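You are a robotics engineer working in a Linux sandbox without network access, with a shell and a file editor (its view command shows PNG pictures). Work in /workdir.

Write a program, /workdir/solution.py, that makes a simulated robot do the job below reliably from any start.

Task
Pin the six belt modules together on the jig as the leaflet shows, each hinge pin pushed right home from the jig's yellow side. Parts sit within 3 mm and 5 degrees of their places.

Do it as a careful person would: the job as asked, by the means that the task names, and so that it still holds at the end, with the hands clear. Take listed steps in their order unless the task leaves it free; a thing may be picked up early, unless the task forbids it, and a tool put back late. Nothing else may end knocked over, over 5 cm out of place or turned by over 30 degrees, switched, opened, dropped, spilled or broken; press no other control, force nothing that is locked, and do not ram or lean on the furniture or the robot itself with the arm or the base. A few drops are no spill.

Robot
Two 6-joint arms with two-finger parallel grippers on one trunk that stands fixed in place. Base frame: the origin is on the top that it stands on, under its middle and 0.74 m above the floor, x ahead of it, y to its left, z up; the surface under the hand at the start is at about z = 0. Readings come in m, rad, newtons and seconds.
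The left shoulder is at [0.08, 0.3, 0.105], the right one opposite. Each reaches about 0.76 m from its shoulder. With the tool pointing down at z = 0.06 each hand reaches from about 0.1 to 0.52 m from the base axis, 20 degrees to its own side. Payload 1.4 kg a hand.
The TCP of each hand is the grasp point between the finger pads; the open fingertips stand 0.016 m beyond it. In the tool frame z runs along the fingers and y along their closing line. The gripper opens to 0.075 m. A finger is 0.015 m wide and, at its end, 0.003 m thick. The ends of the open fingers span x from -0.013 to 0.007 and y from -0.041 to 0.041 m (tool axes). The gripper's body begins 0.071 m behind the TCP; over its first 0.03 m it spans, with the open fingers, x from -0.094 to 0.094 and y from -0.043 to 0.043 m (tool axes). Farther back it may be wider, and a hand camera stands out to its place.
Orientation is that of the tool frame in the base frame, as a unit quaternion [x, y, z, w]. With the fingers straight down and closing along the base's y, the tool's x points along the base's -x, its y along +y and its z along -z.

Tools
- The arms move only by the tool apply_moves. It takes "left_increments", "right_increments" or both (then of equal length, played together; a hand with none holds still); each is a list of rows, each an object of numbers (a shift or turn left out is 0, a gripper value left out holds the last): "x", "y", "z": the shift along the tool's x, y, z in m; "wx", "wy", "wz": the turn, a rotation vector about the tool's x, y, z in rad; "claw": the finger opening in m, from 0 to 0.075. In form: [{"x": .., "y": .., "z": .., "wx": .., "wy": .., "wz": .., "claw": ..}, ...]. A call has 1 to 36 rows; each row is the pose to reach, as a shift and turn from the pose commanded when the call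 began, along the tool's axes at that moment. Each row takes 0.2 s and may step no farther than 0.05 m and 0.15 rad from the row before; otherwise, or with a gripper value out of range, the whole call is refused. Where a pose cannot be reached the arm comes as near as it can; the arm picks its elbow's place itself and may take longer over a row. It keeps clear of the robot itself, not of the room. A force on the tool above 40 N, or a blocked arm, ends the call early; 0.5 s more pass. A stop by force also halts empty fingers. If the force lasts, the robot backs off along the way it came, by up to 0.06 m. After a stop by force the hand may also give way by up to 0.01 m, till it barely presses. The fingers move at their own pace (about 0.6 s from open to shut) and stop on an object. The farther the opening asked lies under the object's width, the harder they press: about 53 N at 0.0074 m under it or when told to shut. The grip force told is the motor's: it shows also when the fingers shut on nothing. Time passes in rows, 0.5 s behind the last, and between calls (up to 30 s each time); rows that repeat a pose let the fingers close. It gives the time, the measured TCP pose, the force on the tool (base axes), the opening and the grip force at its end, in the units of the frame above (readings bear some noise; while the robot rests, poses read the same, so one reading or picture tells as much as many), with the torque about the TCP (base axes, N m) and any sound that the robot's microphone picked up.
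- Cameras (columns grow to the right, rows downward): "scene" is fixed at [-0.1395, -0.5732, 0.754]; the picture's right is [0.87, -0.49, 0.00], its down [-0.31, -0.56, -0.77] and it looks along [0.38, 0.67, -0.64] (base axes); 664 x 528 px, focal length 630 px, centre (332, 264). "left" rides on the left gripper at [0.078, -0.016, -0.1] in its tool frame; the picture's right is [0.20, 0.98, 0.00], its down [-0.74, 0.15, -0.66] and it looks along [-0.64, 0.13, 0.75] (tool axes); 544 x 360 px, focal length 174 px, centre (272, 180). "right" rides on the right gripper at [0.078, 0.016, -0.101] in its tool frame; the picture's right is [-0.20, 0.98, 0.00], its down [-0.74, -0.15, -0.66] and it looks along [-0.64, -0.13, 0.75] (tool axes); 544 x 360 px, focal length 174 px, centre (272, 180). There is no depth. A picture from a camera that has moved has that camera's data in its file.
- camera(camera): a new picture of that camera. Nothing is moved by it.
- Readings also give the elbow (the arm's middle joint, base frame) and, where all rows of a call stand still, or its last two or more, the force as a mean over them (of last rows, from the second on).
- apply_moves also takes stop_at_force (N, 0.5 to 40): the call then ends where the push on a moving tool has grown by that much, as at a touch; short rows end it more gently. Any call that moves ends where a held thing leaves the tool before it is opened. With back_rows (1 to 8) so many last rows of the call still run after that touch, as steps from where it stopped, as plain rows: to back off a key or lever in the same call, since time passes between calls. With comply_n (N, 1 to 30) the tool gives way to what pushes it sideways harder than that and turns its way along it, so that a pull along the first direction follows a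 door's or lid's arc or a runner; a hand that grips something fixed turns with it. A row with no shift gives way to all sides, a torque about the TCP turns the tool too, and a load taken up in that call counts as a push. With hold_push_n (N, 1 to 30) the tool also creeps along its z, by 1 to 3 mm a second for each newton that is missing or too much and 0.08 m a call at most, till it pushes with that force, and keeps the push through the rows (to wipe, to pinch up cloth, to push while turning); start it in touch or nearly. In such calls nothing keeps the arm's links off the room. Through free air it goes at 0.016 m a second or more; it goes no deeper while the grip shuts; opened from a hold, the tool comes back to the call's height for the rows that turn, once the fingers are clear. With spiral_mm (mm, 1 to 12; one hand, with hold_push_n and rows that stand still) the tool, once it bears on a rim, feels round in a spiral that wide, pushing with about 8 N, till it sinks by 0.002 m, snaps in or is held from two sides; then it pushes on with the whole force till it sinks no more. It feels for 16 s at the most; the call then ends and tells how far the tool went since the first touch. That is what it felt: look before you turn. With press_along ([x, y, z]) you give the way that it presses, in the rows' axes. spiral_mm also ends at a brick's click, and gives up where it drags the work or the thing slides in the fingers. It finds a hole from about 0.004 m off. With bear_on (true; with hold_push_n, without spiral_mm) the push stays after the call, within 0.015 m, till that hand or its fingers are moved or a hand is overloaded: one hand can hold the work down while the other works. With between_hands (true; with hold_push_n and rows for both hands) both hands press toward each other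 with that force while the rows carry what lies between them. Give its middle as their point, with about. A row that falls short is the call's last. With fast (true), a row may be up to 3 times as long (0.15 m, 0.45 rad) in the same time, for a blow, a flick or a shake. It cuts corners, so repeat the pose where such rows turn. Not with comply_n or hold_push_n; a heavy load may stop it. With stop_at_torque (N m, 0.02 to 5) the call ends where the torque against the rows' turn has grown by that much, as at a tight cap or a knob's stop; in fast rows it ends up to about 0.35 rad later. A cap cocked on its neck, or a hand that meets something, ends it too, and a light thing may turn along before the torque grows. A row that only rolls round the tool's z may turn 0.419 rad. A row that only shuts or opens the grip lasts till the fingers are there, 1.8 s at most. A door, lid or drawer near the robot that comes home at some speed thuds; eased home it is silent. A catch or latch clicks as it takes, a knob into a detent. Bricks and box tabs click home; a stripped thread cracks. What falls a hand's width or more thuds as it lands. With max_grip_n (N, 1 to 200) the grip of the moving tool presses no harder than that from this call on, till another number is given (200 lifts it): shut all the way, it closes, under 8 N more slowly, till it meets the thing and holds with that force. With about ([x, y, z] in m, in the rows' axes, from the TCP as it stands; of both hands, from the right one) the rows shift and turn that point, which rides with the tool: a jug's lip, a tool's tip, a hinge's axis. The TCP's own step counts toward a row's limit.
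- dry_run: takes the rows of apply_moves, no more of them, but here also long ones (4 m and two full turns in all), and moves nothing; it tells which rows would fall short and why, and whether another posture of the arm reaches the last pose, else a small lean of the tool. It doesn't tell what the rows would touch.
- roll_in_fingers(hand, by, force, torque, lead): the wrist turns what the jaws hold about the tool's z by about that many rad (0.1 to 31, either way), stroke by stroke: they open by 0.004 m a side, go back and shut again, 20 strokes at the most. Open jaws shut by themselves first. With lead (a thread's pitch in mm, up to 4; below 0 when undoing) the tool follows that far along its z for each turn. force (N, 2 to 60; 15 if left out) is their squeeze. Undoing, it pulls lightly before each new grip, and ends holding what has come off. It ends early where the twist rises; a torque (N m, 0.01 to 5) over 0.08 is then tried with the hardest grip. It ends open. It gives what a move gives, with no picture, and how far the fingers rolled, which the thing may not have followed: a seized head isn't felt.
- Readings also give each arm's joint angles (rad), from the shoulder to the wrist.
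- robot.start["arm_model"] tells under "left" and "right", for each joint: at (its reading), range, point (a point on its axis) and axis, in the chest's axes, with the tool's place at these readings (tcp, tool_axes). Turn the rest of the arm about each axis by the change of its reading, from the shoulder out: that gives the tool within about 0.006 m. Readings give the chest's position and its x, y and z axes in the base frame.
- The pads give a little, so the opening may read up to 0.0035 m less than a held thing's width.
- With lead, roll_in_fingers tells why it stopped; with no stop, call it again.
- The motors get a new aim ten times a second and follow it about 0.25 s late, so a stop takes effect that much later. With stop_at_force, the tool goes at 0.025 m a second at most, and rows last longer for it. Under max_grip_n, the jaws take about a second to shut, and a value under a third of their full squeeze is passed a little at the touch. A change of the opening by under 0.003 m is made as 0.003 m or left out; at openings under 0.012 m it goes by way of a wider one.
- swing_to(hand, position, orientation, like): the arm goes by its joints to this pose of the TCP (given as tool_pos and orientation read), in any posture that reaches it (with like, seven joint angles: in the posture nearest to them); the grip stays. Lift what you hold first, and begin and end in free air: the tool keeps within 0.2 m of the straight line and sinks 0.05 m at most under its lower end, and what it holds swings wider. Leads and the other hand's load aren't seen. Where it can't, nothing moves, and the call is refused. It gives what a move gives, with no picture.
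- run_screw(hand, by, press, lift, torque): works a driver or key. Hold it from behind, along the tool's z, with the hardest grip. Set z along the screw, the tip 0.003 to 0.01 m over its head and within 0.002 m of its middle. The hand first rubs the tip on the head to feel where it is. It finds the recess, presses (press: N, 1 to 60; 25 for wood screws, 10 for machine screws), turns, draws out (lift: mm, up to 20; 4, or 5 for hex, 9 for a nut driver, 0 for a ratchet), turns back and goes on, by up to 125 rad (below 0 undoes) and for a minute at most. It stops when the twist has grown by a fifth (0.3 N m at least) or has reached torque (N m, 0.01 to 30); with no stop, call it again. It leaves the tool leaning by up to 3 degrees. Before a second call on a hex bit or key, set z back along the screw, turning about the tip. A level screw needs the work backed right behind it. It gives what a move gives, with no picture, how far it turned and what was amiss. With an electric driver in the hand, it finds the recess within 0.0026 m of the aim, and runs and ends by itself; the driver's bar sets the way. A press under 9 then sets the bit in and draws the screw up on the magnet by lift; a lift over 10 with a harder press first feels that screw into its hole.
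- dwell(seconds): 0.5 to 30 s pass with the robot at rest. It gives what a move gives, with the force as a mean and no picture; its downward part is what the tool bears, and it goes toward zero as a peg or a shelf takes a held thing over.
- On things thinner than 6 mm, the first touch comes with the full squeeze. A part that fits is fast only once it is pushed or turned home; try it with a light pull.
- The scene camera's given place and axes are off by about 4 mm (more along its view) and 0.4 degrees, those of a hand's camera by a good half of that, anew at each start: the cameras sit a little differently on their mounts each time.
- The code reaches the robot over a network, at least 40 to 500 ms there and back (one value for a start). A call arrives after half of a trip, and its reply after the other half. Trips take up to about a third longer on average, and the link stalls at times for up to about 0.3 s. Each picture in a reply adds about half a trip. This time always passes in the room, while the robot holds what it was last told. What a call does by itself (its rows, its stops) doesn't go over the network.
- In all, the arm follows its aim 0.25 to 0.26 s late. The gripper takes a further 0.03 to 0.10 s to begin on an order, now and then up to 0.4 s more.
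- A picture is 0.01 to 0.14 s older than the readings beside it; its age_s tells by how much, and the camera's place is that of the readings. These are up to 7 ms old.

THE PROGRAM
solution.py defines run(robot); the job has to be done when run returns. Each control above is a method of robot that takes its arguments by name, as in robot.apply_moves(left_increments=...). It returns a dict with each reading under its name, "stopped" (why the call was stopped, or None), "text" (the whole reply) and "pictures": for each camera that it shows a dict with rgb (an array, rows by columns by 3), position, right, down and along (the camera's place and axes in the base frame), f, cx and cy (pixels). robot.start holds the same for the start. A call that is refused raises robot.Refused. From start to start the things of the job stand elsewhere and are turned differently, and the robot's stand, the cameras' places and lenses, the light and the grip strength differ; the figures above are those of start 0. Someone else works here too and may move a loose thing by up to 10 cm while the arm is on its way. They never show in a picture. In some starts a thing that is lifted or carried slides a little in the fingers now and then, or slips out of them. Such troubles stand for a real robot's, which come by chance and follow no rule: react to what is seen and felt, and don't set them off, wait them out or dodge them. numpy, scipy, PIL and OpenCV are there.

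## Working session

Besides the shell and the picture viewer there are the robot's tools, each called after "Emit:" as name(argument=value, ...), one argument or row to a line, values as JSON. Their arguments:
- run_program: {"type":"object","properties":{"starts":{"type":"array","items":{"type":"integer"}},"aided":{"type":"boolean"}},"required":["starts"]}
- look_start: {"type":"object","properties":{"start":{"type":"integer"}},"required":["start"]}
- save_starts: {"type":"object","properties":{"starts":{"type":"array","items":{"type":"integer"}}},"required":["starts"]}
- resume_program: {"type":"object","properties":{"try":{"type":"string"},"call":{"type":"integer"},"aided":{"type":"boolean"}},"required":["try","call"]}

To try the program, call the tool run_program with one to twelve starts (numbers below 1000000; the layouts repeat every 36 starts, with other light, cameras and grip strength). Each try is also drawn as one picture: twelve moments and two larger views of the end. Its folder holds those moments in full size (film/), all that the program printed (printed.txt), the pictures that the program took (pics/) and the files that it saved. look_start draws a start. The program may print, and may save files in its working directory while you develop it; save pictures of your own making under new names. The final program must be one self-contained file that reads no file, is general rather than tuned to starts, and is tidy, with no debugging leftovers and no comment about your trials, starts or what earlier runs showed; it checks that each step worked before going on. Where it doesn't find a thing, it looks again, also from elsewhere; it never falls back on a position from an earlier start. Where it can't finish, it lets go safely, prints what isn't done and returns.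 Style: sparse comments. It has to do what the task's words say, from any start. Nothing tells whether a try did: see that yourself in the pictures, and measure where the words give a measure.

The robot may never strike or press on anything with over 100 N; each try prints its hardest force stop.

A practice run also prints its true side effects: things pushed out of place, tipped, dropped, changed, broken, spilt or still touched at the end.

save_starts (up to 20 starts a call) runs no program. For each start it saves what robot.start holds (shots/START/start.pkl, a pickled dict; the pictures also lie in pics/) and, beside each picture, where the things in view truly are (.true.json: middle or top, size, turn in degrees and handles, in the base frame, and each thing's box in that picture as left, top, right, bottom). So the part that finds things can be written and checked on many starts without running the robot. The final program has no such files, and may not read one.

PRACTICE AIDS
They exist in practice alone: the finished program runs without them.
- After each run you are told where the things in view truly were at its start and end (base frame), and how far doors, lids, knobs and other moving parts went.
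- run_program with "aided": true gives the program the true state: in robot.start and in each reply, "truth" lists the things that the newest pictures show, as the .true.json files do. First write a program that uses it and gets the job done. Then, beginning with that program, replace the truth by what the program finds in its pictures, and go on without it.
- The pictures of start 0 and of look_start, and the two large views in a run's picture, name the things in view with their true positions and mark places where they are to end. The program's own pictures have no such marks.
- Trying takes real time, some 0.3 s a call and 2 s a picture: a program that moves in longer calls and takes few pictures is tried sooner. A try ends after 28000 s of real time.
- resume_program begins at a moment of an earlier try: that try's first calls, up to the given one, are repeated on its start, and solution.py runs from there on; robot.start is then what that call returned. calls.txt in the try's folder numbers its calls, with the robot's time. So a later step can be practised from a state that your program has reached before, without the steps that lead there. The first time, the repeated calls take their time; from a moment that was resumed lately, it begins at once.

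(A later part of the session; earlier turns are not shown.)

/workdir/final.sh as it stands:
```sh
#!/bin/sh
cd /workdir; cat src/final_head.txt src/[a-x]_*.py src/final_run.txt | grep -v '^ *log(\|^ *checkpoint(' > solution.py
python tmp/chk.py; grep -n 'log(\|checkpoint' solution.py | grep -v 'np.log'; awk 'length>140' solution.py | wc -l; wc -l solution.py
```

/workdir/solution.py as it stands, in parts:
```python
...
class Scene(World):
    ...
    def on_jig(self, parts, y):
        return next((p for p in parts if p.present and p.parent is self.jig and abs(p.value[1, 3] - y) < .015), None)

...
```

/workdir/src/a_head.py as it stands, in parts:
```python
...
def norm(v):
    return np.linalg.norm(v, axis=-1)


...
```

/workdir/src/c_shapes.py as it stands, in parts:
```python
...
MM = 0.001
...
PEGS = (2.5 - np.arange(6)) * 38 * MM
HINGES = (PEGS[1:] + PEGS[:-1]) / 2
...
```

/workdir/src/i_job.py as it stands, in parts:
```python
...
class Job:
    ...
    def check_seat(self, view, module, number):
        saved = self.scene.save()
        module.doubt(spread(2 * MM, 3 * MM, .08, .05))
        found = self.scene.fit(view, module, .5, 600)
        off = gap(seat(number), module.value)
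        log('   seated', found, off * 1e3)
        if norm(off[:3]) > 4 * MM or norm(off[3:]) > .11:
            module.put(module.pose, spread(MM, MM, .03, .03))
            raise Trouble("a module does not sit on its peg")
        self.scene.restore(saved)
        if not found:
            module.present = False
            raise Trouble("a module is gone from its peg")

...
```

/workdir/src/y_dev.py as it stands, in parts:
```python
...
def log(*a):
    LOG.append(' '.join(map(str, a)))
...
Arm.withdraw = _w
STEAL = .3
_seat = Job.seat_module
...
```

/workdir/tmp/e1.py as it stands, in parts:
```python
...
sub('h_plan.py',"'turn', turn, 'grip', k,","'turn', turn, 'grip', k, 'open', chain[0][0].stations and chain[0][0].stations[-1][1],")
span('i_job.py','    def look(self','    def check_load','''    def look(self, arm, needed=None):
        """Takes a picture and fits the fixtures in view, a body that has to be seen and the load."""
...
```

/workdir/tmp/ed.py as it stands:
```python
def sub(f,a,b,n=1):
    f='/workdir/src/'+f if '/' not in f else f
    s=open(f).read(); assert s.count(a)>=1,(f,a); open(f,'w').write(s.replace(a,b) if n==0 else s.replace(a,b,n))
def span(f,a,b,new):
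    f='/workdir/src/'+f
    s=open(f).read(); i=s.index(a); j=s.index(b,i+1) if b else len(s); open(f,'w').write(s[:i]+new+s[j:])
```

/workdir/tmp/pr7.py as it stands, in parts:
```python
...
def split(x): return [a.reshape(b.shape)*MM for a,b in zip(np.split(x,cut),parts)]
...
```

```bash
cd /workdir && cat tmp/s4.py; python - <<'E'
import glob,re,numpy as np
rows=[]
for f in sorted(glob.glob('runs/04[0-4]*/log.txt')+glob.glob('runs/03[5-8]*/log.txt')):
    for l in open(f):
        m=re.match(r'\s+seated (\S+) \[(.*)\]',l)
        if m:
            v=np.array(m.group(2).split(),float); rows.append((np.linalg.norm(v[:3]),np.linalg.norm(v[3:]),float(m.group(1)),f.split('/')[1],v))
rows.sort(key=lambda r:-r[0])
print(len(rows))
for r in rows[:15]: print(r)
rows.sort(key=lambda r:-r[1])
for r in rows[:8]: print(r)
E
cat src/g_scene.py
```

```text
import pickle,sys,numpy as np
np.set_printoptions(precision=1,suppress=True,linewidth=220)
L=pickle.load(open(f'runs/{sys.argv[1]}/log.pkl','rb')); y=float(sys.argv[2]); last=None
for n in range(int(sys.argv[3]),int(sys.argv[4])+1):
    name,k,r=L[n]
    if name!='camera': continue
    s=' | '.join('%s %s %d %d %s'%(t['name'][:5],np.array(t['centre'])*1e3,t['yaw'],t['tilt'],t['foot_top_z']) for t in sorted(r.get('truth',[]),key=lambda t:-t['centre'][1]) if t['centre'][2]>.025 and abs(t['centre'][1]-y)<.045 and t['name']!='leaflet')
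    if s!=last: print(n,s)
    last=s


# ---------------------------------------------------------------- finding things

def level(x, y, z, yaw=0.0):
    return pose([x, y, z], rot(yaw * Z))


def lookout(heading, reach=0.0):
    return np.array([heading, -.35 + reach, 1.87 - 1.6 * reach, 1.42, np.pi / 2, 0])


def seat(number):
    return pose([0, PEGS[number], BELT_HEIGHT])


def head_of(T):
    return carry(T, HEAD_MIDDLE * X)


def lying(head, yaw, pitch):
    return pose(head, rot(yaw * Z) @ rot(pitch * Y)) @ pose(-HEAD_MIDDLE * X)


LYING = spread(20 * MM, .1 * MM, .001, .15)
CRADLED = np.array([1.2 * MM, .7 * MM, .3 * MM, 0, .004, .012])
SEATED = np.array([.4 * MM, .4 * MM, .1 * MM, .003, .003, .012])
HINGED = np.array([2 * MM, .5 * MM, .5 * MM, 0, 0, 0])
PIN_SLOPE = .068                    # of a pin that lies on the table
ENTRY = PIN_HALF - PIN_NECK         # how far a pin is from home when its tip meets the belt
PARKINGS = [lookout(heading, .35) for heading in np.linspace(-1.5, 0, 11)]


class Scene(World):
    def __init__(self, robot):
        super().__init__()
        self.robot, self.samples = robot, {}
        for hand in SIDE:
            Arm(self, robot, hand)
        shot = robot.start["pictures"]["scene"]
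        axes = Rotation.from_matrix(np.stack([shot["right"], shot["down"], shot["along"]], 1)).as_matrix()
        self.camera = Body(self, None, pose(shot["position"], axes), spread(4 * MM, 6 * MM, .006, .006))
        self.jig, self.rack, self.leaflet = map(self.missing, ("jig", "rack", "leaflet"))
        self.modules = [self.missing(colour) for colour in BELT]
        self.pins = [self.missing(ORANGE) for _ in HINGES]

    def missing(self, kind):
        body = Body(self, kind, pose(), np.zeros(6))
        body.present = False
        return body

    def view(self, arm=None):
        name = arm.hand if arm else "scene"
        picture = self.robot.camera(camera=name)["pictures"][name]
        samples = self.samples.setdefault(name, [])
        samples += [picture["rgb"]][:len(samples) < 4]
        return View(self, arm.camera if arm else self.camera, picture, table_colour(samples))

    def now(self):
        for arm in self.arms:
            arm.assume(*arm.latest)

    def family(self, body):
        return [body] + [b for b in self.bodies if b.parent is body]

    def on_jig(self, parts, y):
        return next((p for p in parts if p.present and p.parent is self.jig and abs(p.value[1, 3] - y) < .015), None)

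    def hinge(self, number, out=0.0):
        """The pose of a pin in a hinge, so far short of home."""
        module = self.on_jig(self.modules, PEGS[number])
        mouth = carry(module.value if module else seat(number), [-BELT_HALF_WIDTH, HINGES[0] - PEGS[0], 0])
        return self.jig.pose @ pose(mouth - (PIN_NECK + out) * X)

    def run_up(self, number):
        """How far out a pin is held while it is aimed: less where an arm's foot stands right behind it."""
        cramped = norm(head_of(self.hinge(number, ENTRY))[:2] - BASES[:, :2]).min() < .1
        return ENTRY + (3 if cramped else 5) * MM

    def out(self, pin, number):
        return -carry(inv(self.hinge(number)), pin.place)[0]

    def stray(self, pin, number):
        """How far a pin's head is off its hinge's axis."""
        return head_of(pin.pose) - head_of(self.hinge(number, self.out(pin, number)))

    def hang(self, pin, number, out, droop=0.0):
        """Puts a pin into a hinge; the further it stands out, the more it sags and sways about the mouth."""
        play, mouth = MM / max(ENTRY - 6 * MM - out, 8 * MM), (PIN_NECK + out) * X
        sag = pose(mouth) @ turned(-max(play, droop) * Y) @ pose(-mouth)
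        pin.put(inv(self.jig.pose) @ self.hinge(number, out) @ sag, HINGED, self.jig)
        pin.rock(mouth, [0, .7 * play, play])

    def make_way(self, arm):
        for other in self.arms:
            if other is not arm:
                other.park()

    def inward(self, points):
        """How far points are inside the free space: the jig is at the bench's middle, a cabinet by its near left corner."""
        (x, y), half = (self.jig.place[:2], .72) if self.jig.present else ((0, 0), 0)
        corner = (x - .19, y + .63) if self.jig.present else (.03, .39)
        return np.min([max(x + .46, .56) - points[..., 0], max(y + half, .47) - points[..., 1],
                       points[..., 1] - min(y - half, -.47), norm(np.maximum((points[..., :2] - corner) * [1, -1], 0))], 0)

    def fit(self, view, body, least=.62, tries=250):
        """Updates the belief from a picture if the body shows in it about where expected; gives the score, else 0."""
        saved, first = self.save(), Fit(view, self.family(body))
        score = first.run(tries)
        if body is self.jig and score < .85 and view.camera.parent:
            score = self.slide_jig(view, saved, first.step, score)
        if score < least:
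            self.restore(saved)
        return score * (score >= least)

    def slide_jig(self, view, prior, step, score):
        """The jig's long edges fit anywhere along it, so a poor fit is tried again from shifted places."""
        winner = self.save()
        for shift in np.array([-9, -4.5, 4.5, 9]) * MM:
            self.restore(prior)
            view.camera.parent.play.doubt(2 * PLAY)
            fit, H = Fit(view, self.family(self.jig)), self.jig.sway() - view.camera.sway()
            fit.move(step + self.cov @ H.T @ np.linalg.solve(H @ self.cov @ H.T, np.r_[shift * self.jig.pose[:3, 1], 0, 0, 0]))
            if (other := fit.run(0) - .03) > score:
                score, winner = other, self.save()
        self.restore(winner)
        return score

    def best(self, body, guesses, sigma, least=.5, tries=250):
        """Fits the body from several guesses (view, pose) and keeps the best outcome."""
        saved, winner = self.save(), None
        for view, T in guesses:
            view.recall()
            body.put(T, sigma, body.parent if body.present else None)
            score = Fit(view, self.family(body)).run(tries) * (.85 + .15 * ramp(self.shown(view, body), .1, .7))
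            if score > least:
                least, winner = score, (view, self.save())
            self.restore(saved)
        if winner:
            winner[0].recall()
            self.restore(winner[1])
        return winner and winner[0]

    def confirm(self, body, views, first):
        for view in sorted(views, key=lambda view: -self.shown(view, body)):
            if view is not first and self.shown(view, body) > .4:
                self.fit(view, body, tries=800)

    def shown(self, view, body):
        """The share of a body that a picture should show."""
        view.recall()
        seen = carry(inv(view.camera.pose) @ body.pose, body.shape.points[::10])
        uv = view.pixels(seen)
        return np.mean((seen[:, 2] > .02) & view.inside(uv) & view.at(view.beyond_gripper([body]), uv))

    def screened(self, view, load):
        """The share of a part in the hand that lies behind things on the table or before an arm."""
        points = carry(load.pose, load.shape.points[::5])
        things, sights = [body for body in self.bodies if not isinstance(body.parent, Arm)], points - view.camera.place
        behind = cast(things, view.camera.place, unit(sights))[0] < norm(sights) - 12 * MM
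        return np.mean(behind | ~view.at(view.open, view.project(points)))

    def blobs(self, views, colour, height, least):
        for view in views:
            view.recall()
            for place, area, table in view.blobs(colour, height, least):
                if table > (.5 if colour == WHITE else .2) and not (self.leaflet.present and self.behind_leaflet(view, place)):
                    yield view, place, area

    def behind_leaflet(self, view, place):
        sight = place - view.camera.place
        return cast([self.leaflet], view.camera.place, unit(sight)[None])[0][0] < norm(sight)

    def nearest_blobs(self, views, colour, height, least):
        """The nearest patch of each picture, those seen largest first."""
        blobs = [max(found, key=lambda blob: -norm(blob[1] - view.camera.place))
                 for view in views for found in [list(self.blobs([view], colour, height, least))] if found]
        return sorted(blobs, key=lambda blob: norm(blob[1] - blob[0].camera.place) / blob[0].focal ** .5)

    def find_jig(self, views):
        guesses = [(view, level(place[0] + 22 * MM, place[1] + y, 0))
                   for view, place, _ in self.nearest_blobs(views, YELLOW, 12 * MM, 1200 * MM ** 2)[:4] for y in HINGES]
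        first = self.best(self.jig, guesses, [12 * MM, 15 * MM, 0, 0, 0, .04], .7, 800)
        if first:
            self.confirm(self.jig, views, first)

    def find_rack(self, views):
        for pin, cradle in zip(self.pins, CRADLES):
            pin.put(pose(cradle), CRADLED, self.rack)
        guesses = [(view, pose(place - cradle - HEAD_MIDDLE * X))
                   for view, place, _ in self.nearest_blobs(views, ORANGE, CRADLES[0, 2], 60 * MM ** 2)[:4] for cradle in CRADLES]
        first = self.best(self.rack, guesses, [6 * MM, 6 * MM, 0, 0, 0, .04], .7, 600)
        if first:
            self.confirm(self.rack, views, first)
        for pin in self.pins:
            pin.present = self.rack.present

    def find_leaflet(self, views):
        """By its foot: paper above, table in front and beyond the ends."""
        along = np.linspace(-.2, .2, 21)
        paper = [(.41 * z, y, z) for y in along for z in (.006, .014)]
        table = [(x, y, 0) for y in along for x in (-.007, -.02)]
        ends = [[(x, side * y, 0) for y in (.22, .235) for x in (-.005, .003)] for side in (1, -1)]
        sides = [[(.41 * z, side * y, z) for y in (.19, .203) for z in (.01, .03)] for side in (1, -1)]
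        parts = [(paper, WHITE, 3), (table, TABLE, 3)] + [(p, TABLE, 1) for p in ends] + [(p, WHITE, 1) for p in sides]
        centre, size = np.array([.42, self.jig.place[1], 0]), np.array([.2, .35, .6])
        for blur, cells in ((3, (41, 29, 17)), (1, (11, 21, 11))):
            grid = centre + size * np.stack(np.meshgrid(*(np.linspace(-1, 1, n) for n in cells)), -1).reshape(-1, 3)
            poses = np.tile(pose(), (len(grid), 1, 1))
            poses[:, :2, 3], poses[:, :3, :3] = grid[:, :2], Rotation.from_rotvec(grid[:, 2:] * Z).as_matrix()
            sums = np.zeros((len(parts), 2, len(grid)))
            for view in views:
                view.recall()
                free, eye = view.beyond_gripper(), inv(view.camera.pose)
                for total, (points, colour, _) in zip(sums, parts):
                    seen = carry(np.float32(eye @ poses), np.float32(points))
                    uv = view.pixels(seen)
                    weight = (seen[..., 2] > .05) * view.inside(uv) * view.at(free, uv) / np.maximum(norm(seen), .3) ** 2
                    total += (weight * view.at(view.soft(blur), uv, colour)).mean(1), weight.mean(1)
            score = np.average(np.log((sums[:, 0] + .4) / (sums[:, 1] + 1)), 0, [part[2] for part in parts])
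            centre, size = grid[score.argmax()], 2.5 * size / np.array(cells) * [1, 2, 1]
        if np.exp(score.max()) > .6:
            self.leaflet.put(level(*centre[:2], 0, centre[2]), np.zeros(6))

    def elbow_room(self, places, but=None):
        """How far places are from the nearest known thing."""
        things = [(b.shape, b.pose) for b in self.bodies if b is not but and not isinstance(b.parent, Arm)]
        return nearness(things, places, .1, table=False)

    def spare(self, place, but=None):
        return self.elbow_room(np.array([[*place[:2], 12 * MM]]), but)[0] > 8 * MM

    def find_module(self, module, views):
        """Looks for a module of this colour that isn't accounted for: on its peg, then on the table, the nearest first."""
        if module.parent is self.jig and not self.on_jig(self.modules, module.value[1, 3]):
            module.present = True
            if any(self.shown(view, module) > .6 < self.matches(view, module) and self.fit(view, module, .65, 0) for view in views):
                return
        module.present = False
        blobs = [blob for blob in self.blobs(views, module.kind, 14 * MM, 450 * MM ** 2) if blob[2] < 9000 * MM ** 2]
        blobs.sort(key=lambda blob: norm(blob[1] - blob[0].camera.place) / blob[0].focal)
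        for view, place, _ in blobs:
            if self.spare(place):
                guesses = [(view, level(*place[:2], MODULE_HALF_HEIGHT, yaw)) for yaw in np.arange(6) * np.pi / 6]
                if self.best(module, guesses, LYING * [.4, .4, 1, 1, 1, 1], .63) and self.spare(module.place, module):
                    return
                module.present = False

    def stray_heads(self, views):
        """Orange patches that no known pin accounts for, as (view, eye, direction), the closest looks first."""
        heads, sights = [head_of(pin.pose) for pin in self.pins if pin.present], []
        for view, place, _ in self.blobs(views, ORANGE, HEAD_RADIUS, 40 * MM ** 2):
            eye = view.camera.place
            if all(norm(np.cross(head - eye, unit(place - eye))) > 9 * MM for head in heads):
                sights.append((norm(place - eye) / view.focal, view, eye, unit(place - eye)))
        return [sight[1:] for sight in sorted(sights, key=lambda sight: sight[0])]

    def unhindered(self, poses):
        """Whether a pin's shaft has room at these poses."""
        things = [(b.shape, b.pose) for b in self.bodies if not isinstance(b.parent, Arm)]
        return nearness(things, carry(poses, np.outer(np.linspace(-15, 30, 10) * MM, X)), .01).min(-1) > 1.7 * MM

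    def heads(self, views):
        """Places of stray heads that two pictures agree on, each with those pictures."""
        found = []
        for (first, eye, ray), (second, other_eye, other_ray) in itertools.combinations(self.stray_heads(views)[:8], 2):
            across = np.cross(ray, other_ray)
            if first is not second and norm(across) > .25:
                near, _, miss = np.linalg.solve(np.c_[ray, -other_ray, unit(across)], other_eye - eye)
                head = eye + near * ray + miss / 2 * unit(across)
                if abs(miss) < 6 * MM and -.004 < head[2] < .09 and all(norm(head - place) > 8 * MM for place, _ in found):
                    found.append((head, (second, first)))
        return found

    def lairs(self, pin, head):
        """Puts a pin in turn in each way that it could lie with its head here, and tells how likely that way is."""
        for n in range(len(HINGES)):
            out, *aside = carry(inv(self.hinge(n)), head) - HEAD_MIDDLE * X
            if self.on_jig(self.modules, PEGS[n]) and -ENTRY < out < 5 * MM and norm(aside) < 5 * MM - out / 2.5:
                self.hang(pin, n, -out, np.arctan2(-aside[1], 6 * MM - out) * (out < -30 * MM))
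                yield .2
        for cradle in CRADLES:
            if norm(head_of(self.rack.pose @ pose(cradle)) - head) < 8 * MM:
                pin.put(pose(cradle), CRADLED, self.rack)
                yield .08
        for yaw in degrees(0, 350, 10):
            flat = lying([*head[:2], HEAD_RADIUS], yaw, PIN_SLOPE)
            if fits := head[2] < 11 * MM and self.unhindered(flat):
                pin.put(flat, [2 * MM, 3.5 * MM, .2 * MM, 0, .003, .08])
                yield .04
            slants = np.array([lying([*head[:2], max(head[2], 7 * MM)], yaw, pitch) for pitch in np.arange(-1.3, 1, .02)])
            slants = slants[self.unhindered(slants)]
            if len(slants) and (head[2] > 8 * MM or not fits):
                pin.put(slants[-1], [2 * MM, 3.5 * MM, 4 * MM, 0, .1, .08])
                yield 0

    def find_pin(self, pin, views):
        pin.present = False
        for head, pair in self.heads(views):
            saved, least, winner = self.save(), .5, None
            for favour in self.lairs(pin, head):
                scores = []
                for view in pair:
                    view.recall()
                    scores.append(Fit(view, [pin]).run(150))
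                if np.mean(scores) + favour > least:
                    least, winner = np.mean(scores) + favour, self.save()
                self.restore(saved)
            log('   pin?', head * 1e3, round(least, 2))
            if winner:
                self.restore(winner)
                log('   found pin', pin.place * 1e3, pin.pose[:3, 0] * 100, pin.parent and pin.parent.kind)
                return

    def matches(self, view, body):
        """How well the picture bears out a part's colour where it should show; fully, if too little of it should."""
        v, u = np.nonzero(cv2.erode(view.outline(body), np.ones((3, 3))) & view.beyond_gripper([body]))
        bodies = self.bodies
        _, colour, owner = cast(bodies, view.camera.place, view.rays(np.c_[u, v]))
        own = (owner == bodies.index(body)) & (colour == body.kind)
        return view.maps[body.kind][v[own], u[own]].mean() if own.sum() > 20 else 1.0

    @property
    def lost(self):
        return [body for body in (self.jig, self.rack, *self.modules, *self.pins) if not body.present]

    def survey(self, views):
        for body, find in ((self.jig, self.find_jig), (self.rack, self.find_rack), (self.leaflet, self.find_leaflet)):
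            if self.jig.present != (body is self.jig) and not body.present:
                find(views)
        for parts, find in ((self.modules, self.find_module), (self.pins, self.find_pin)):
            for part in parts:
                if not part.present and self.rack.present:
                    find(part, views)
        self.now()

    def look_around(self, headings, reach):
        views = []
        for arm in self.arms:
            for heading in headings:
                with contextlib.suppress(Trouble, StopIteration):
                    q = next(filter(arm.indoors, (lookout(heading, reach + more) for more in (0, .12, .24))))
                    self.make_way(arm)
                    arm.go(arm.route(q, OPEN), BRISK, None if arm.load else OPEN)
                    views.append(self.view(arm))
                    Fit(views[-1], arm.fingers).run()
        self.make_way(None)
        views.append(self.view())
        self.survey(views)
        return viewsTraceback (most recent call last):
  File "<stdin>", line 7, in <module>
ValueError: could not convert string to float: 'True'
```

```bash
cd /workdir && python tmp/s4.py 044_start506 0.069 150 168; python - <<'E'
import glob,re,numpy as np
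rows=[]
for f in sorted(glob.glob('runs/04[0-4]*/log.txt')+glob.glob('runs/03[5-8]*/log.txt')):
    for l in open(f):
        m=re.match(r'\s+seated ([\d.]+) \[(.*)\]',l)
        if m:
            v=np.array(m.group(2).split(),float); rows.append((round(np.linalg.norm(v[:3]),1),round(np.linalg.norm(v[3:])),round(float(m.group(1)),2),f.split('/')[1],v))
rows.sort(key=lambda r:-r[0])
print(len(rows))
for r in rows[:15]: print(r)
rows.sort(key=lambda r:-r[1])
print()
for r in rows[:8]: print(r)
E
cat tmp/v.py
```

```text
150 fligh [255. 107.  58.] -90 0 [0.036, 0.08] | belt  [255.  68.  62.] -90 1 [0.053, 0.07] | belt  [255.  31.  44.] -90 0 [0.036, 0.052]
155 fligh [255. 107.  58.] -90 0 [0.036, 0.08] | belt  [255.  69.  44.] -90 0 [0.036, 0.052] | belt  [255.  31.  44.] -90 0 [0.036, 0.052]
167 fligh [255. 107.  58.] -90 0 [0.036, 0.08] | belt  [255.  72. 102.] -90 0 [0.094, 0.11] | belt  [255.  31.  44.] -89 0 [0.036, 0.052]
1069
(np.float64(4.4), 67, 0.75, '041_start370', array([ -0.7,   2.9,   3.3, -67.2,   2.6,   1.1]))
(np.float64(4.1), 41, 0.79, '044_start506', array([-0.8, -2.9,  2.8, 40.8,  3.3,  6.5]))
(np.float64(2.9), 42, 0.83, '036_start288', array([  0.4,   1.5,  -2.4, -33.8,   9.4,  22.7]))
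(np.float64(2.9), 11, 0.82, '037_start340', array([ 0.4, -1.9, -2.1, -5.8,  7.3, -5.5]))
(np.float64(2.9), 21, 0.83, '037_start342', array([ 0.5, -1.7, -2.3, 19.1,  6.9, -3.8]))
(np.float64(2.7), 56, 0.72, '041_start361', array([-0. , -1.8,  2. , 46.4, 18.3, 25.3]))
(np.float64(2.7), 80, 0.76, '041_start361', array([ -0.1,   1.6,   2.2, -79.9,   3.4,  -5.3]))
(np.float64(2.7), 33, 0.77, '042_start458', array([ 0.3, -1.6, -2.1, 30.2,  8.9, -9.2]))
(np.float64(2.6), 8, 0.8, '037_start337', array([ 0.5, -1.6, -2. , -0.6,  4.1,  7.4]))
(np.float64(2.6), 17, 0.83, '044_start509', array([  0.4,  -1.7,  -1.9,  -6.4,   8.2, -13. ]))
(np.float64(2.6), 10, 0.79, '044_start526', array([-0. , -1.6, -2.1,  6.2,  7.3,  4. ]))
(np.float64(2.5), 15, 0.84, '043_start532', array([-0.1,  1.5, -2. , 13. ,  6.5,  2.2]))
(np.float64(2.4), 14, 0.8, '037_start340', array([ -0.2,   1.8,  -1.6, -13.8,   2.5,   1.1]))
(np.float64(2.4), 18, 0.83, '038_start358', array([-0. , -1.6, -1.8, 17.4,  5.2,  0.2]))
(np.float64(2.4), 10, 0.88, '040_start1000', array([ 0.3,  1.2, -2.1, -9.4,  0.2, -1.9]))

(np.float64(1.3), 94, 0.64, '041_start365', array([ 0.2, -1.3,  0.2, 89. , 22.3, 20.7]))
(np.float64(2.4), 88, 0.74, '041_start369', array([  0.3,  -2.3,   0.5, -86.8, -12.1,  -4.5]))
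(np.float64(2.7), 80, 0.76, '041_start361', array([ -0.1,   1.6,   2.2, -79.9,   3.4,  -5.3]))
(np.float64(2.3), 79, 0.74, '036_start297', array([  0.2,  -2.2,   0.5, -78.3, -11.1,  -1.9]))
(np.float64(1.8), 78, 0.69, '037_start346', array([-0. , -1.6,  0.9, 60.7,  7.3, 47.8]))
(np.float64(4.4), 67, 0.75, '041_start370', array([ -0.7,   2.9,   3.3, -67.2,   2.6,   1.1]))
(np.float64(2.2), 60, 0.64, '038_start351', array([-0. , -1.4,  1.7, 54. , 16.3, 19.1]))
(np.float64(1.9), 59, 0.82, '041_start365', array([ -0.5,  -0.7,   1.7,  57.5, -11. ,  -0.2]))
"""v.py run n1 n2 ... : pictures of these calls with the belief BEFORE (state) drawn in; -c crop"""
exec(open('/workdir/tmp/lib.py').read())
exec(open('/workdir/src/y_dev.py').read().split('_view = Scene.view')[0])
def load(run):
    log=pickle.load(open(f'/workdir/runs/{run}/log.pkl','rb'))
    calls=open(f'/workdir/runs/{run}/calls.txt').read().split('\n')
    last=int([c for c in calls if c[:1].isdigit()][-1].split()[0])
    off=last-(len(log)-1) if 'ck_' in ''.join(glob.glob(f'/workdir/runs/{run}/*')) and not open(f'/workdir/runs/{run}/solution.py').read().count('RESUME = None') else 0
    class R: start=unpack(log[0][2])
    return log,off,Scene(R)
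def view_at(log,off,sc,n,after=False):
    name,k,r=log[n-off]; st=k['state']; set_state(sc,st)
    cam=k['camera']; arm=next((a for a in sc.arms if a.hand==cam),None)
    for a in sc.arms:
        for f,s in zip(a.fingers,(1,-1)): pass
    pic=unpack(r)['pictures'][cam]
    return View(sc,arm.camera if arm else sc.camera,pic,st['table'].get(cam,table_colour([pic['rgb']]))),arm
if __name__=='__main__':
    a=[x for x in sys.argv[1:] if x[0]!='-']; fl=[x for x in sys.argv[1:] if x[0]=='-']
    log,off,sc=load(a[0]); ims=[]
    for n in map(int,a[1:]):
        v,arm=view_at(log,off,sc,n)
        if '-f' in fl:
            if arm and arm.load: sc.fit(v,arm.load)
            for b in (sc.jig,sc.rack):
                if sc.shown(v,b)>.3: sc.fit(v,b)
        s=5 if '-c' in fl else 2
        im=overlay(v,[] if '-n' in fl else [b for b in sc.bodies if b.kind not in('leaflet','palm') and sc.shown(v,b)>.05],s)
        if '-c' in fl:
            c=(v.project(carry(arm.pose,[[0,0,.01]]))[0]).astype(int)
            im=im[max(c[1]-75,0)*s:(c[1]+45)*s,(c[0]-80)*s:(c[0]+80)*s]
        cv2.putText(im,str(n),(5,20),0,.7,(0,255,255),2); ims.append(im)
    tile(ims,min(2,len(ims)) if len(ims)<5 else 3,(800,600) if len(ims)<5 else (600,450))
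```

```bash
cd /workdir && cp -r src old/src_044 && python - <<'E'
import sys; sys.path.insert(0,'tmp')
from ed import *
sub('i_job.py',"""        if norm(off[:3]) > 4 * MM or norm(off[3:]) > .11:
""","""        pinned = any(self.scene.on_jig(self.scene.pins, y) for y in HINGES if abs(y - PEGS[number]) < .03)
        if not pinned and (norm(off[:3]) > 5 * MM or norm(off[3:]) > .125):
""")
sub('y_dev.py',"STEAL = .3","STEAL = 0")
E
grep -n "PEGS\b.*=\|HINGES\b.*=" src/a_head.py src/c_shapes.py | head; ./final.sh; sed -n 1,140p solution.py
```

```text
src/c_shapes.py:122:PEGS = (2.5 - np.arange(6)) * 38 * MM
src/c_shapes.py:123:HINGES = (PEGS[1:] + PEGS[:-1]) / 2
0
2141 solution.py
"""Pins six belt modules together on a jig.

Shapes of the parts are fitted to the cameras' pictures, which also tells how far the arms stand from their readings.
Each step is planned among the known things, steered by the hand's camera and checked before the next one.
"""
import collections
import contextlib
import itertools

import cv2
import numpy as np
from scipy.optimize import least_squares
from scipy.spatial import ConvexHull
from scipy.spatial.transform import Rotation

X, Y, Z = np.eye(3)


# ---------------------------------------------------------------- poses

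def rot(vector):
    return cv2.Rodrigues(np.asarray(vector, float))[0]


def rotvec(matrix):
    return Rotation.from_matrix(matrix).as_rotvec()


def pose(p=(0, 0, 0), R=np.eye(3)):
    T = np.eye(4)
    T[:3, :3], T[:3, 3] = R, p
    return T


def turned(vector):
    return pose(R=rot(vector))


def degrees(first, last, step):
    return np.radians(np.arange(first, last + 1, step))


def inv(T):
    return pose(-T[:3, :3].T @ T[:3, 3], T[:3, :3].T)


def carry(T, points):
    points = np.asarray(points)
    return points @ T[..., :3, :3].swapaxes(-1, -2) + (T[..., None, :3, 3] if points.ndim > 1 else T[..., :3, 3])


def nudged(T, step):
    return pose(T[:3, 3] + step[:3], rot(step[3:]) @ T[:3, :3])


def gap(A, B):
    """The shift and turn, in base axes, that take pose A to pose B."""
    return np.r_[B[:3, 3] - A[:3, 3], rotvec(B[:3, :3] @ A[:3, :3].T)]


def skew(v):
    return np.array([[0, -v[2], v[1]], [v[2], 0, -v[0]], [-v[1], v[0], 0]])


def norm(v):
    return np.linalg.norm(v, axis=-1)


def unit(v):
    return v / np.maximum(norm(v), 1e-12)[..., None]


def dot(a, b):
    return (a * b).sum(-1)


# ---------------------------------------------------------------- kinematics
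# Joint values are those of the left arm; the right arm is its mirror image.

SIDE = {"left": 1, "right": -1}
LOW = np.array([-2.583, -1.536, 0.035, -1.536, 0.035, -2.059])
HIGH = np.array([3.019, 2.059, 3.054, 1.536, 3.107, 2.059])
OFFSETS = np.array([[.06, .3, 0], [.02, 0, .105], [0, 0, .264], [-.06, 0, .245], [0, 0, .074], [0, 0, .1663]])
BASES = np.array([OFFSETS[0], OFFSETS[0] * [1, -1, 1]])
AXES = np.array([-Z, Y, Y, Y, -X, -Z])
ZEROS = np.array([0, 0, 0, 0, np.pi / 2, 0])
TCP_OFFSET = 0.044
DOWN = np.diag([-1., 1., -1.])


def link_frames(hand, q):
    """Frames of the six links for joint values (..., 6); the last one is the tool's."""
    q = np.asarray(q) - ZEROS
    frames, T = [], np.eye(4)
    for j, (offset, axis) in enumerate(zip(OFFSETS, AXES)):
        K, angle = skew(axis), q[..., j, None, None]
        step = np.tile(pose(offset), q.shape[:-1] + (1, 1))
        step[..., :3, :3] += np.sin(angle) * K + (1 - np.cos(angle)) * (K @ K)
        T = T @ step
        frames.append(T)
    frames[-1] = T @ pose(TCP_OFFSET * X)
    mirror = np.array([1, SIDE[hand], 1, 1])
    return np.stack(frames, -3) * np.outer(mirror, mirror)


def tool_pose(hand, q):
    return link_frames(hand, q)[..., 5, :, :]


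def joints_for(hand, T):
    """Joint values for tool poses (..., 4, 4); NaN where the arm is too short."""
    mirror = np.array([1, SIDE[hand], 1, 1])
    T = T * np.outer(mirror, mirror)
    x, y, z, p = np.moveaxis(T[..., :3, :], -1, 0)
    wrist = p - OFFSETS[5, 2] * z - TCP_OFFSET * x - OFFSETS[0]
    heading = np.arctan2(wrist[..., 1], wrist[..., 0])
    out = np.stack([np.cos(heading), np.sin(heading), 0 * heading], -1)
    across = np.cross(Z, out)
    pitch = np.arctan2(dot(z, out), z[..., 2]) % (2 * np.pi)
    u = dot(wrist, out) - OFFSETS[4, 2] * np.sin(pitch) - OFFSETS[1, 0]
    v = wrist[..., 2] - OFFSETS[4, 2] * np.cos(pitch) - OFFSETS[1, 2]
    upper, fore = norm(OFFSETS[2:4])
    with np.errstate(invalid="ignore"):
        bend = np.arccos((u * u + v * v - upper ** 2 - fore ** 2) / (2 * upper * fore))
    shoulder = np.arctan2(u, v) - np.arctan2(fore * np.sin(bend), upper + fore * np.cos(bend))
    elbow = bend + np.arctan2(-OFFSETS[3, 0], OFFSETS[3, 2])
    return np.stack([-heading, shoulder, elbow, pitch - shoulder - elbow,
                     np.arccos(np.clip(-dot(z, across), -1, 1)),
                     np.arctan2(-dot(x, across), dot(y, across))], -1)


def slack(q):
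    """How far the joints are from their limits, in rad."""
    return np.nan_to_num(np.minimum(q - LOW, HIGH - q), nan=-1).min(-1)


def jacobian(hand, q):
    T = tool_pose(hand, q)
    return np.stack([gap(T, moved) for moved in tool_pose(hand, q + 1e-5 * np.eye(6))], 1) / 1e-5
```

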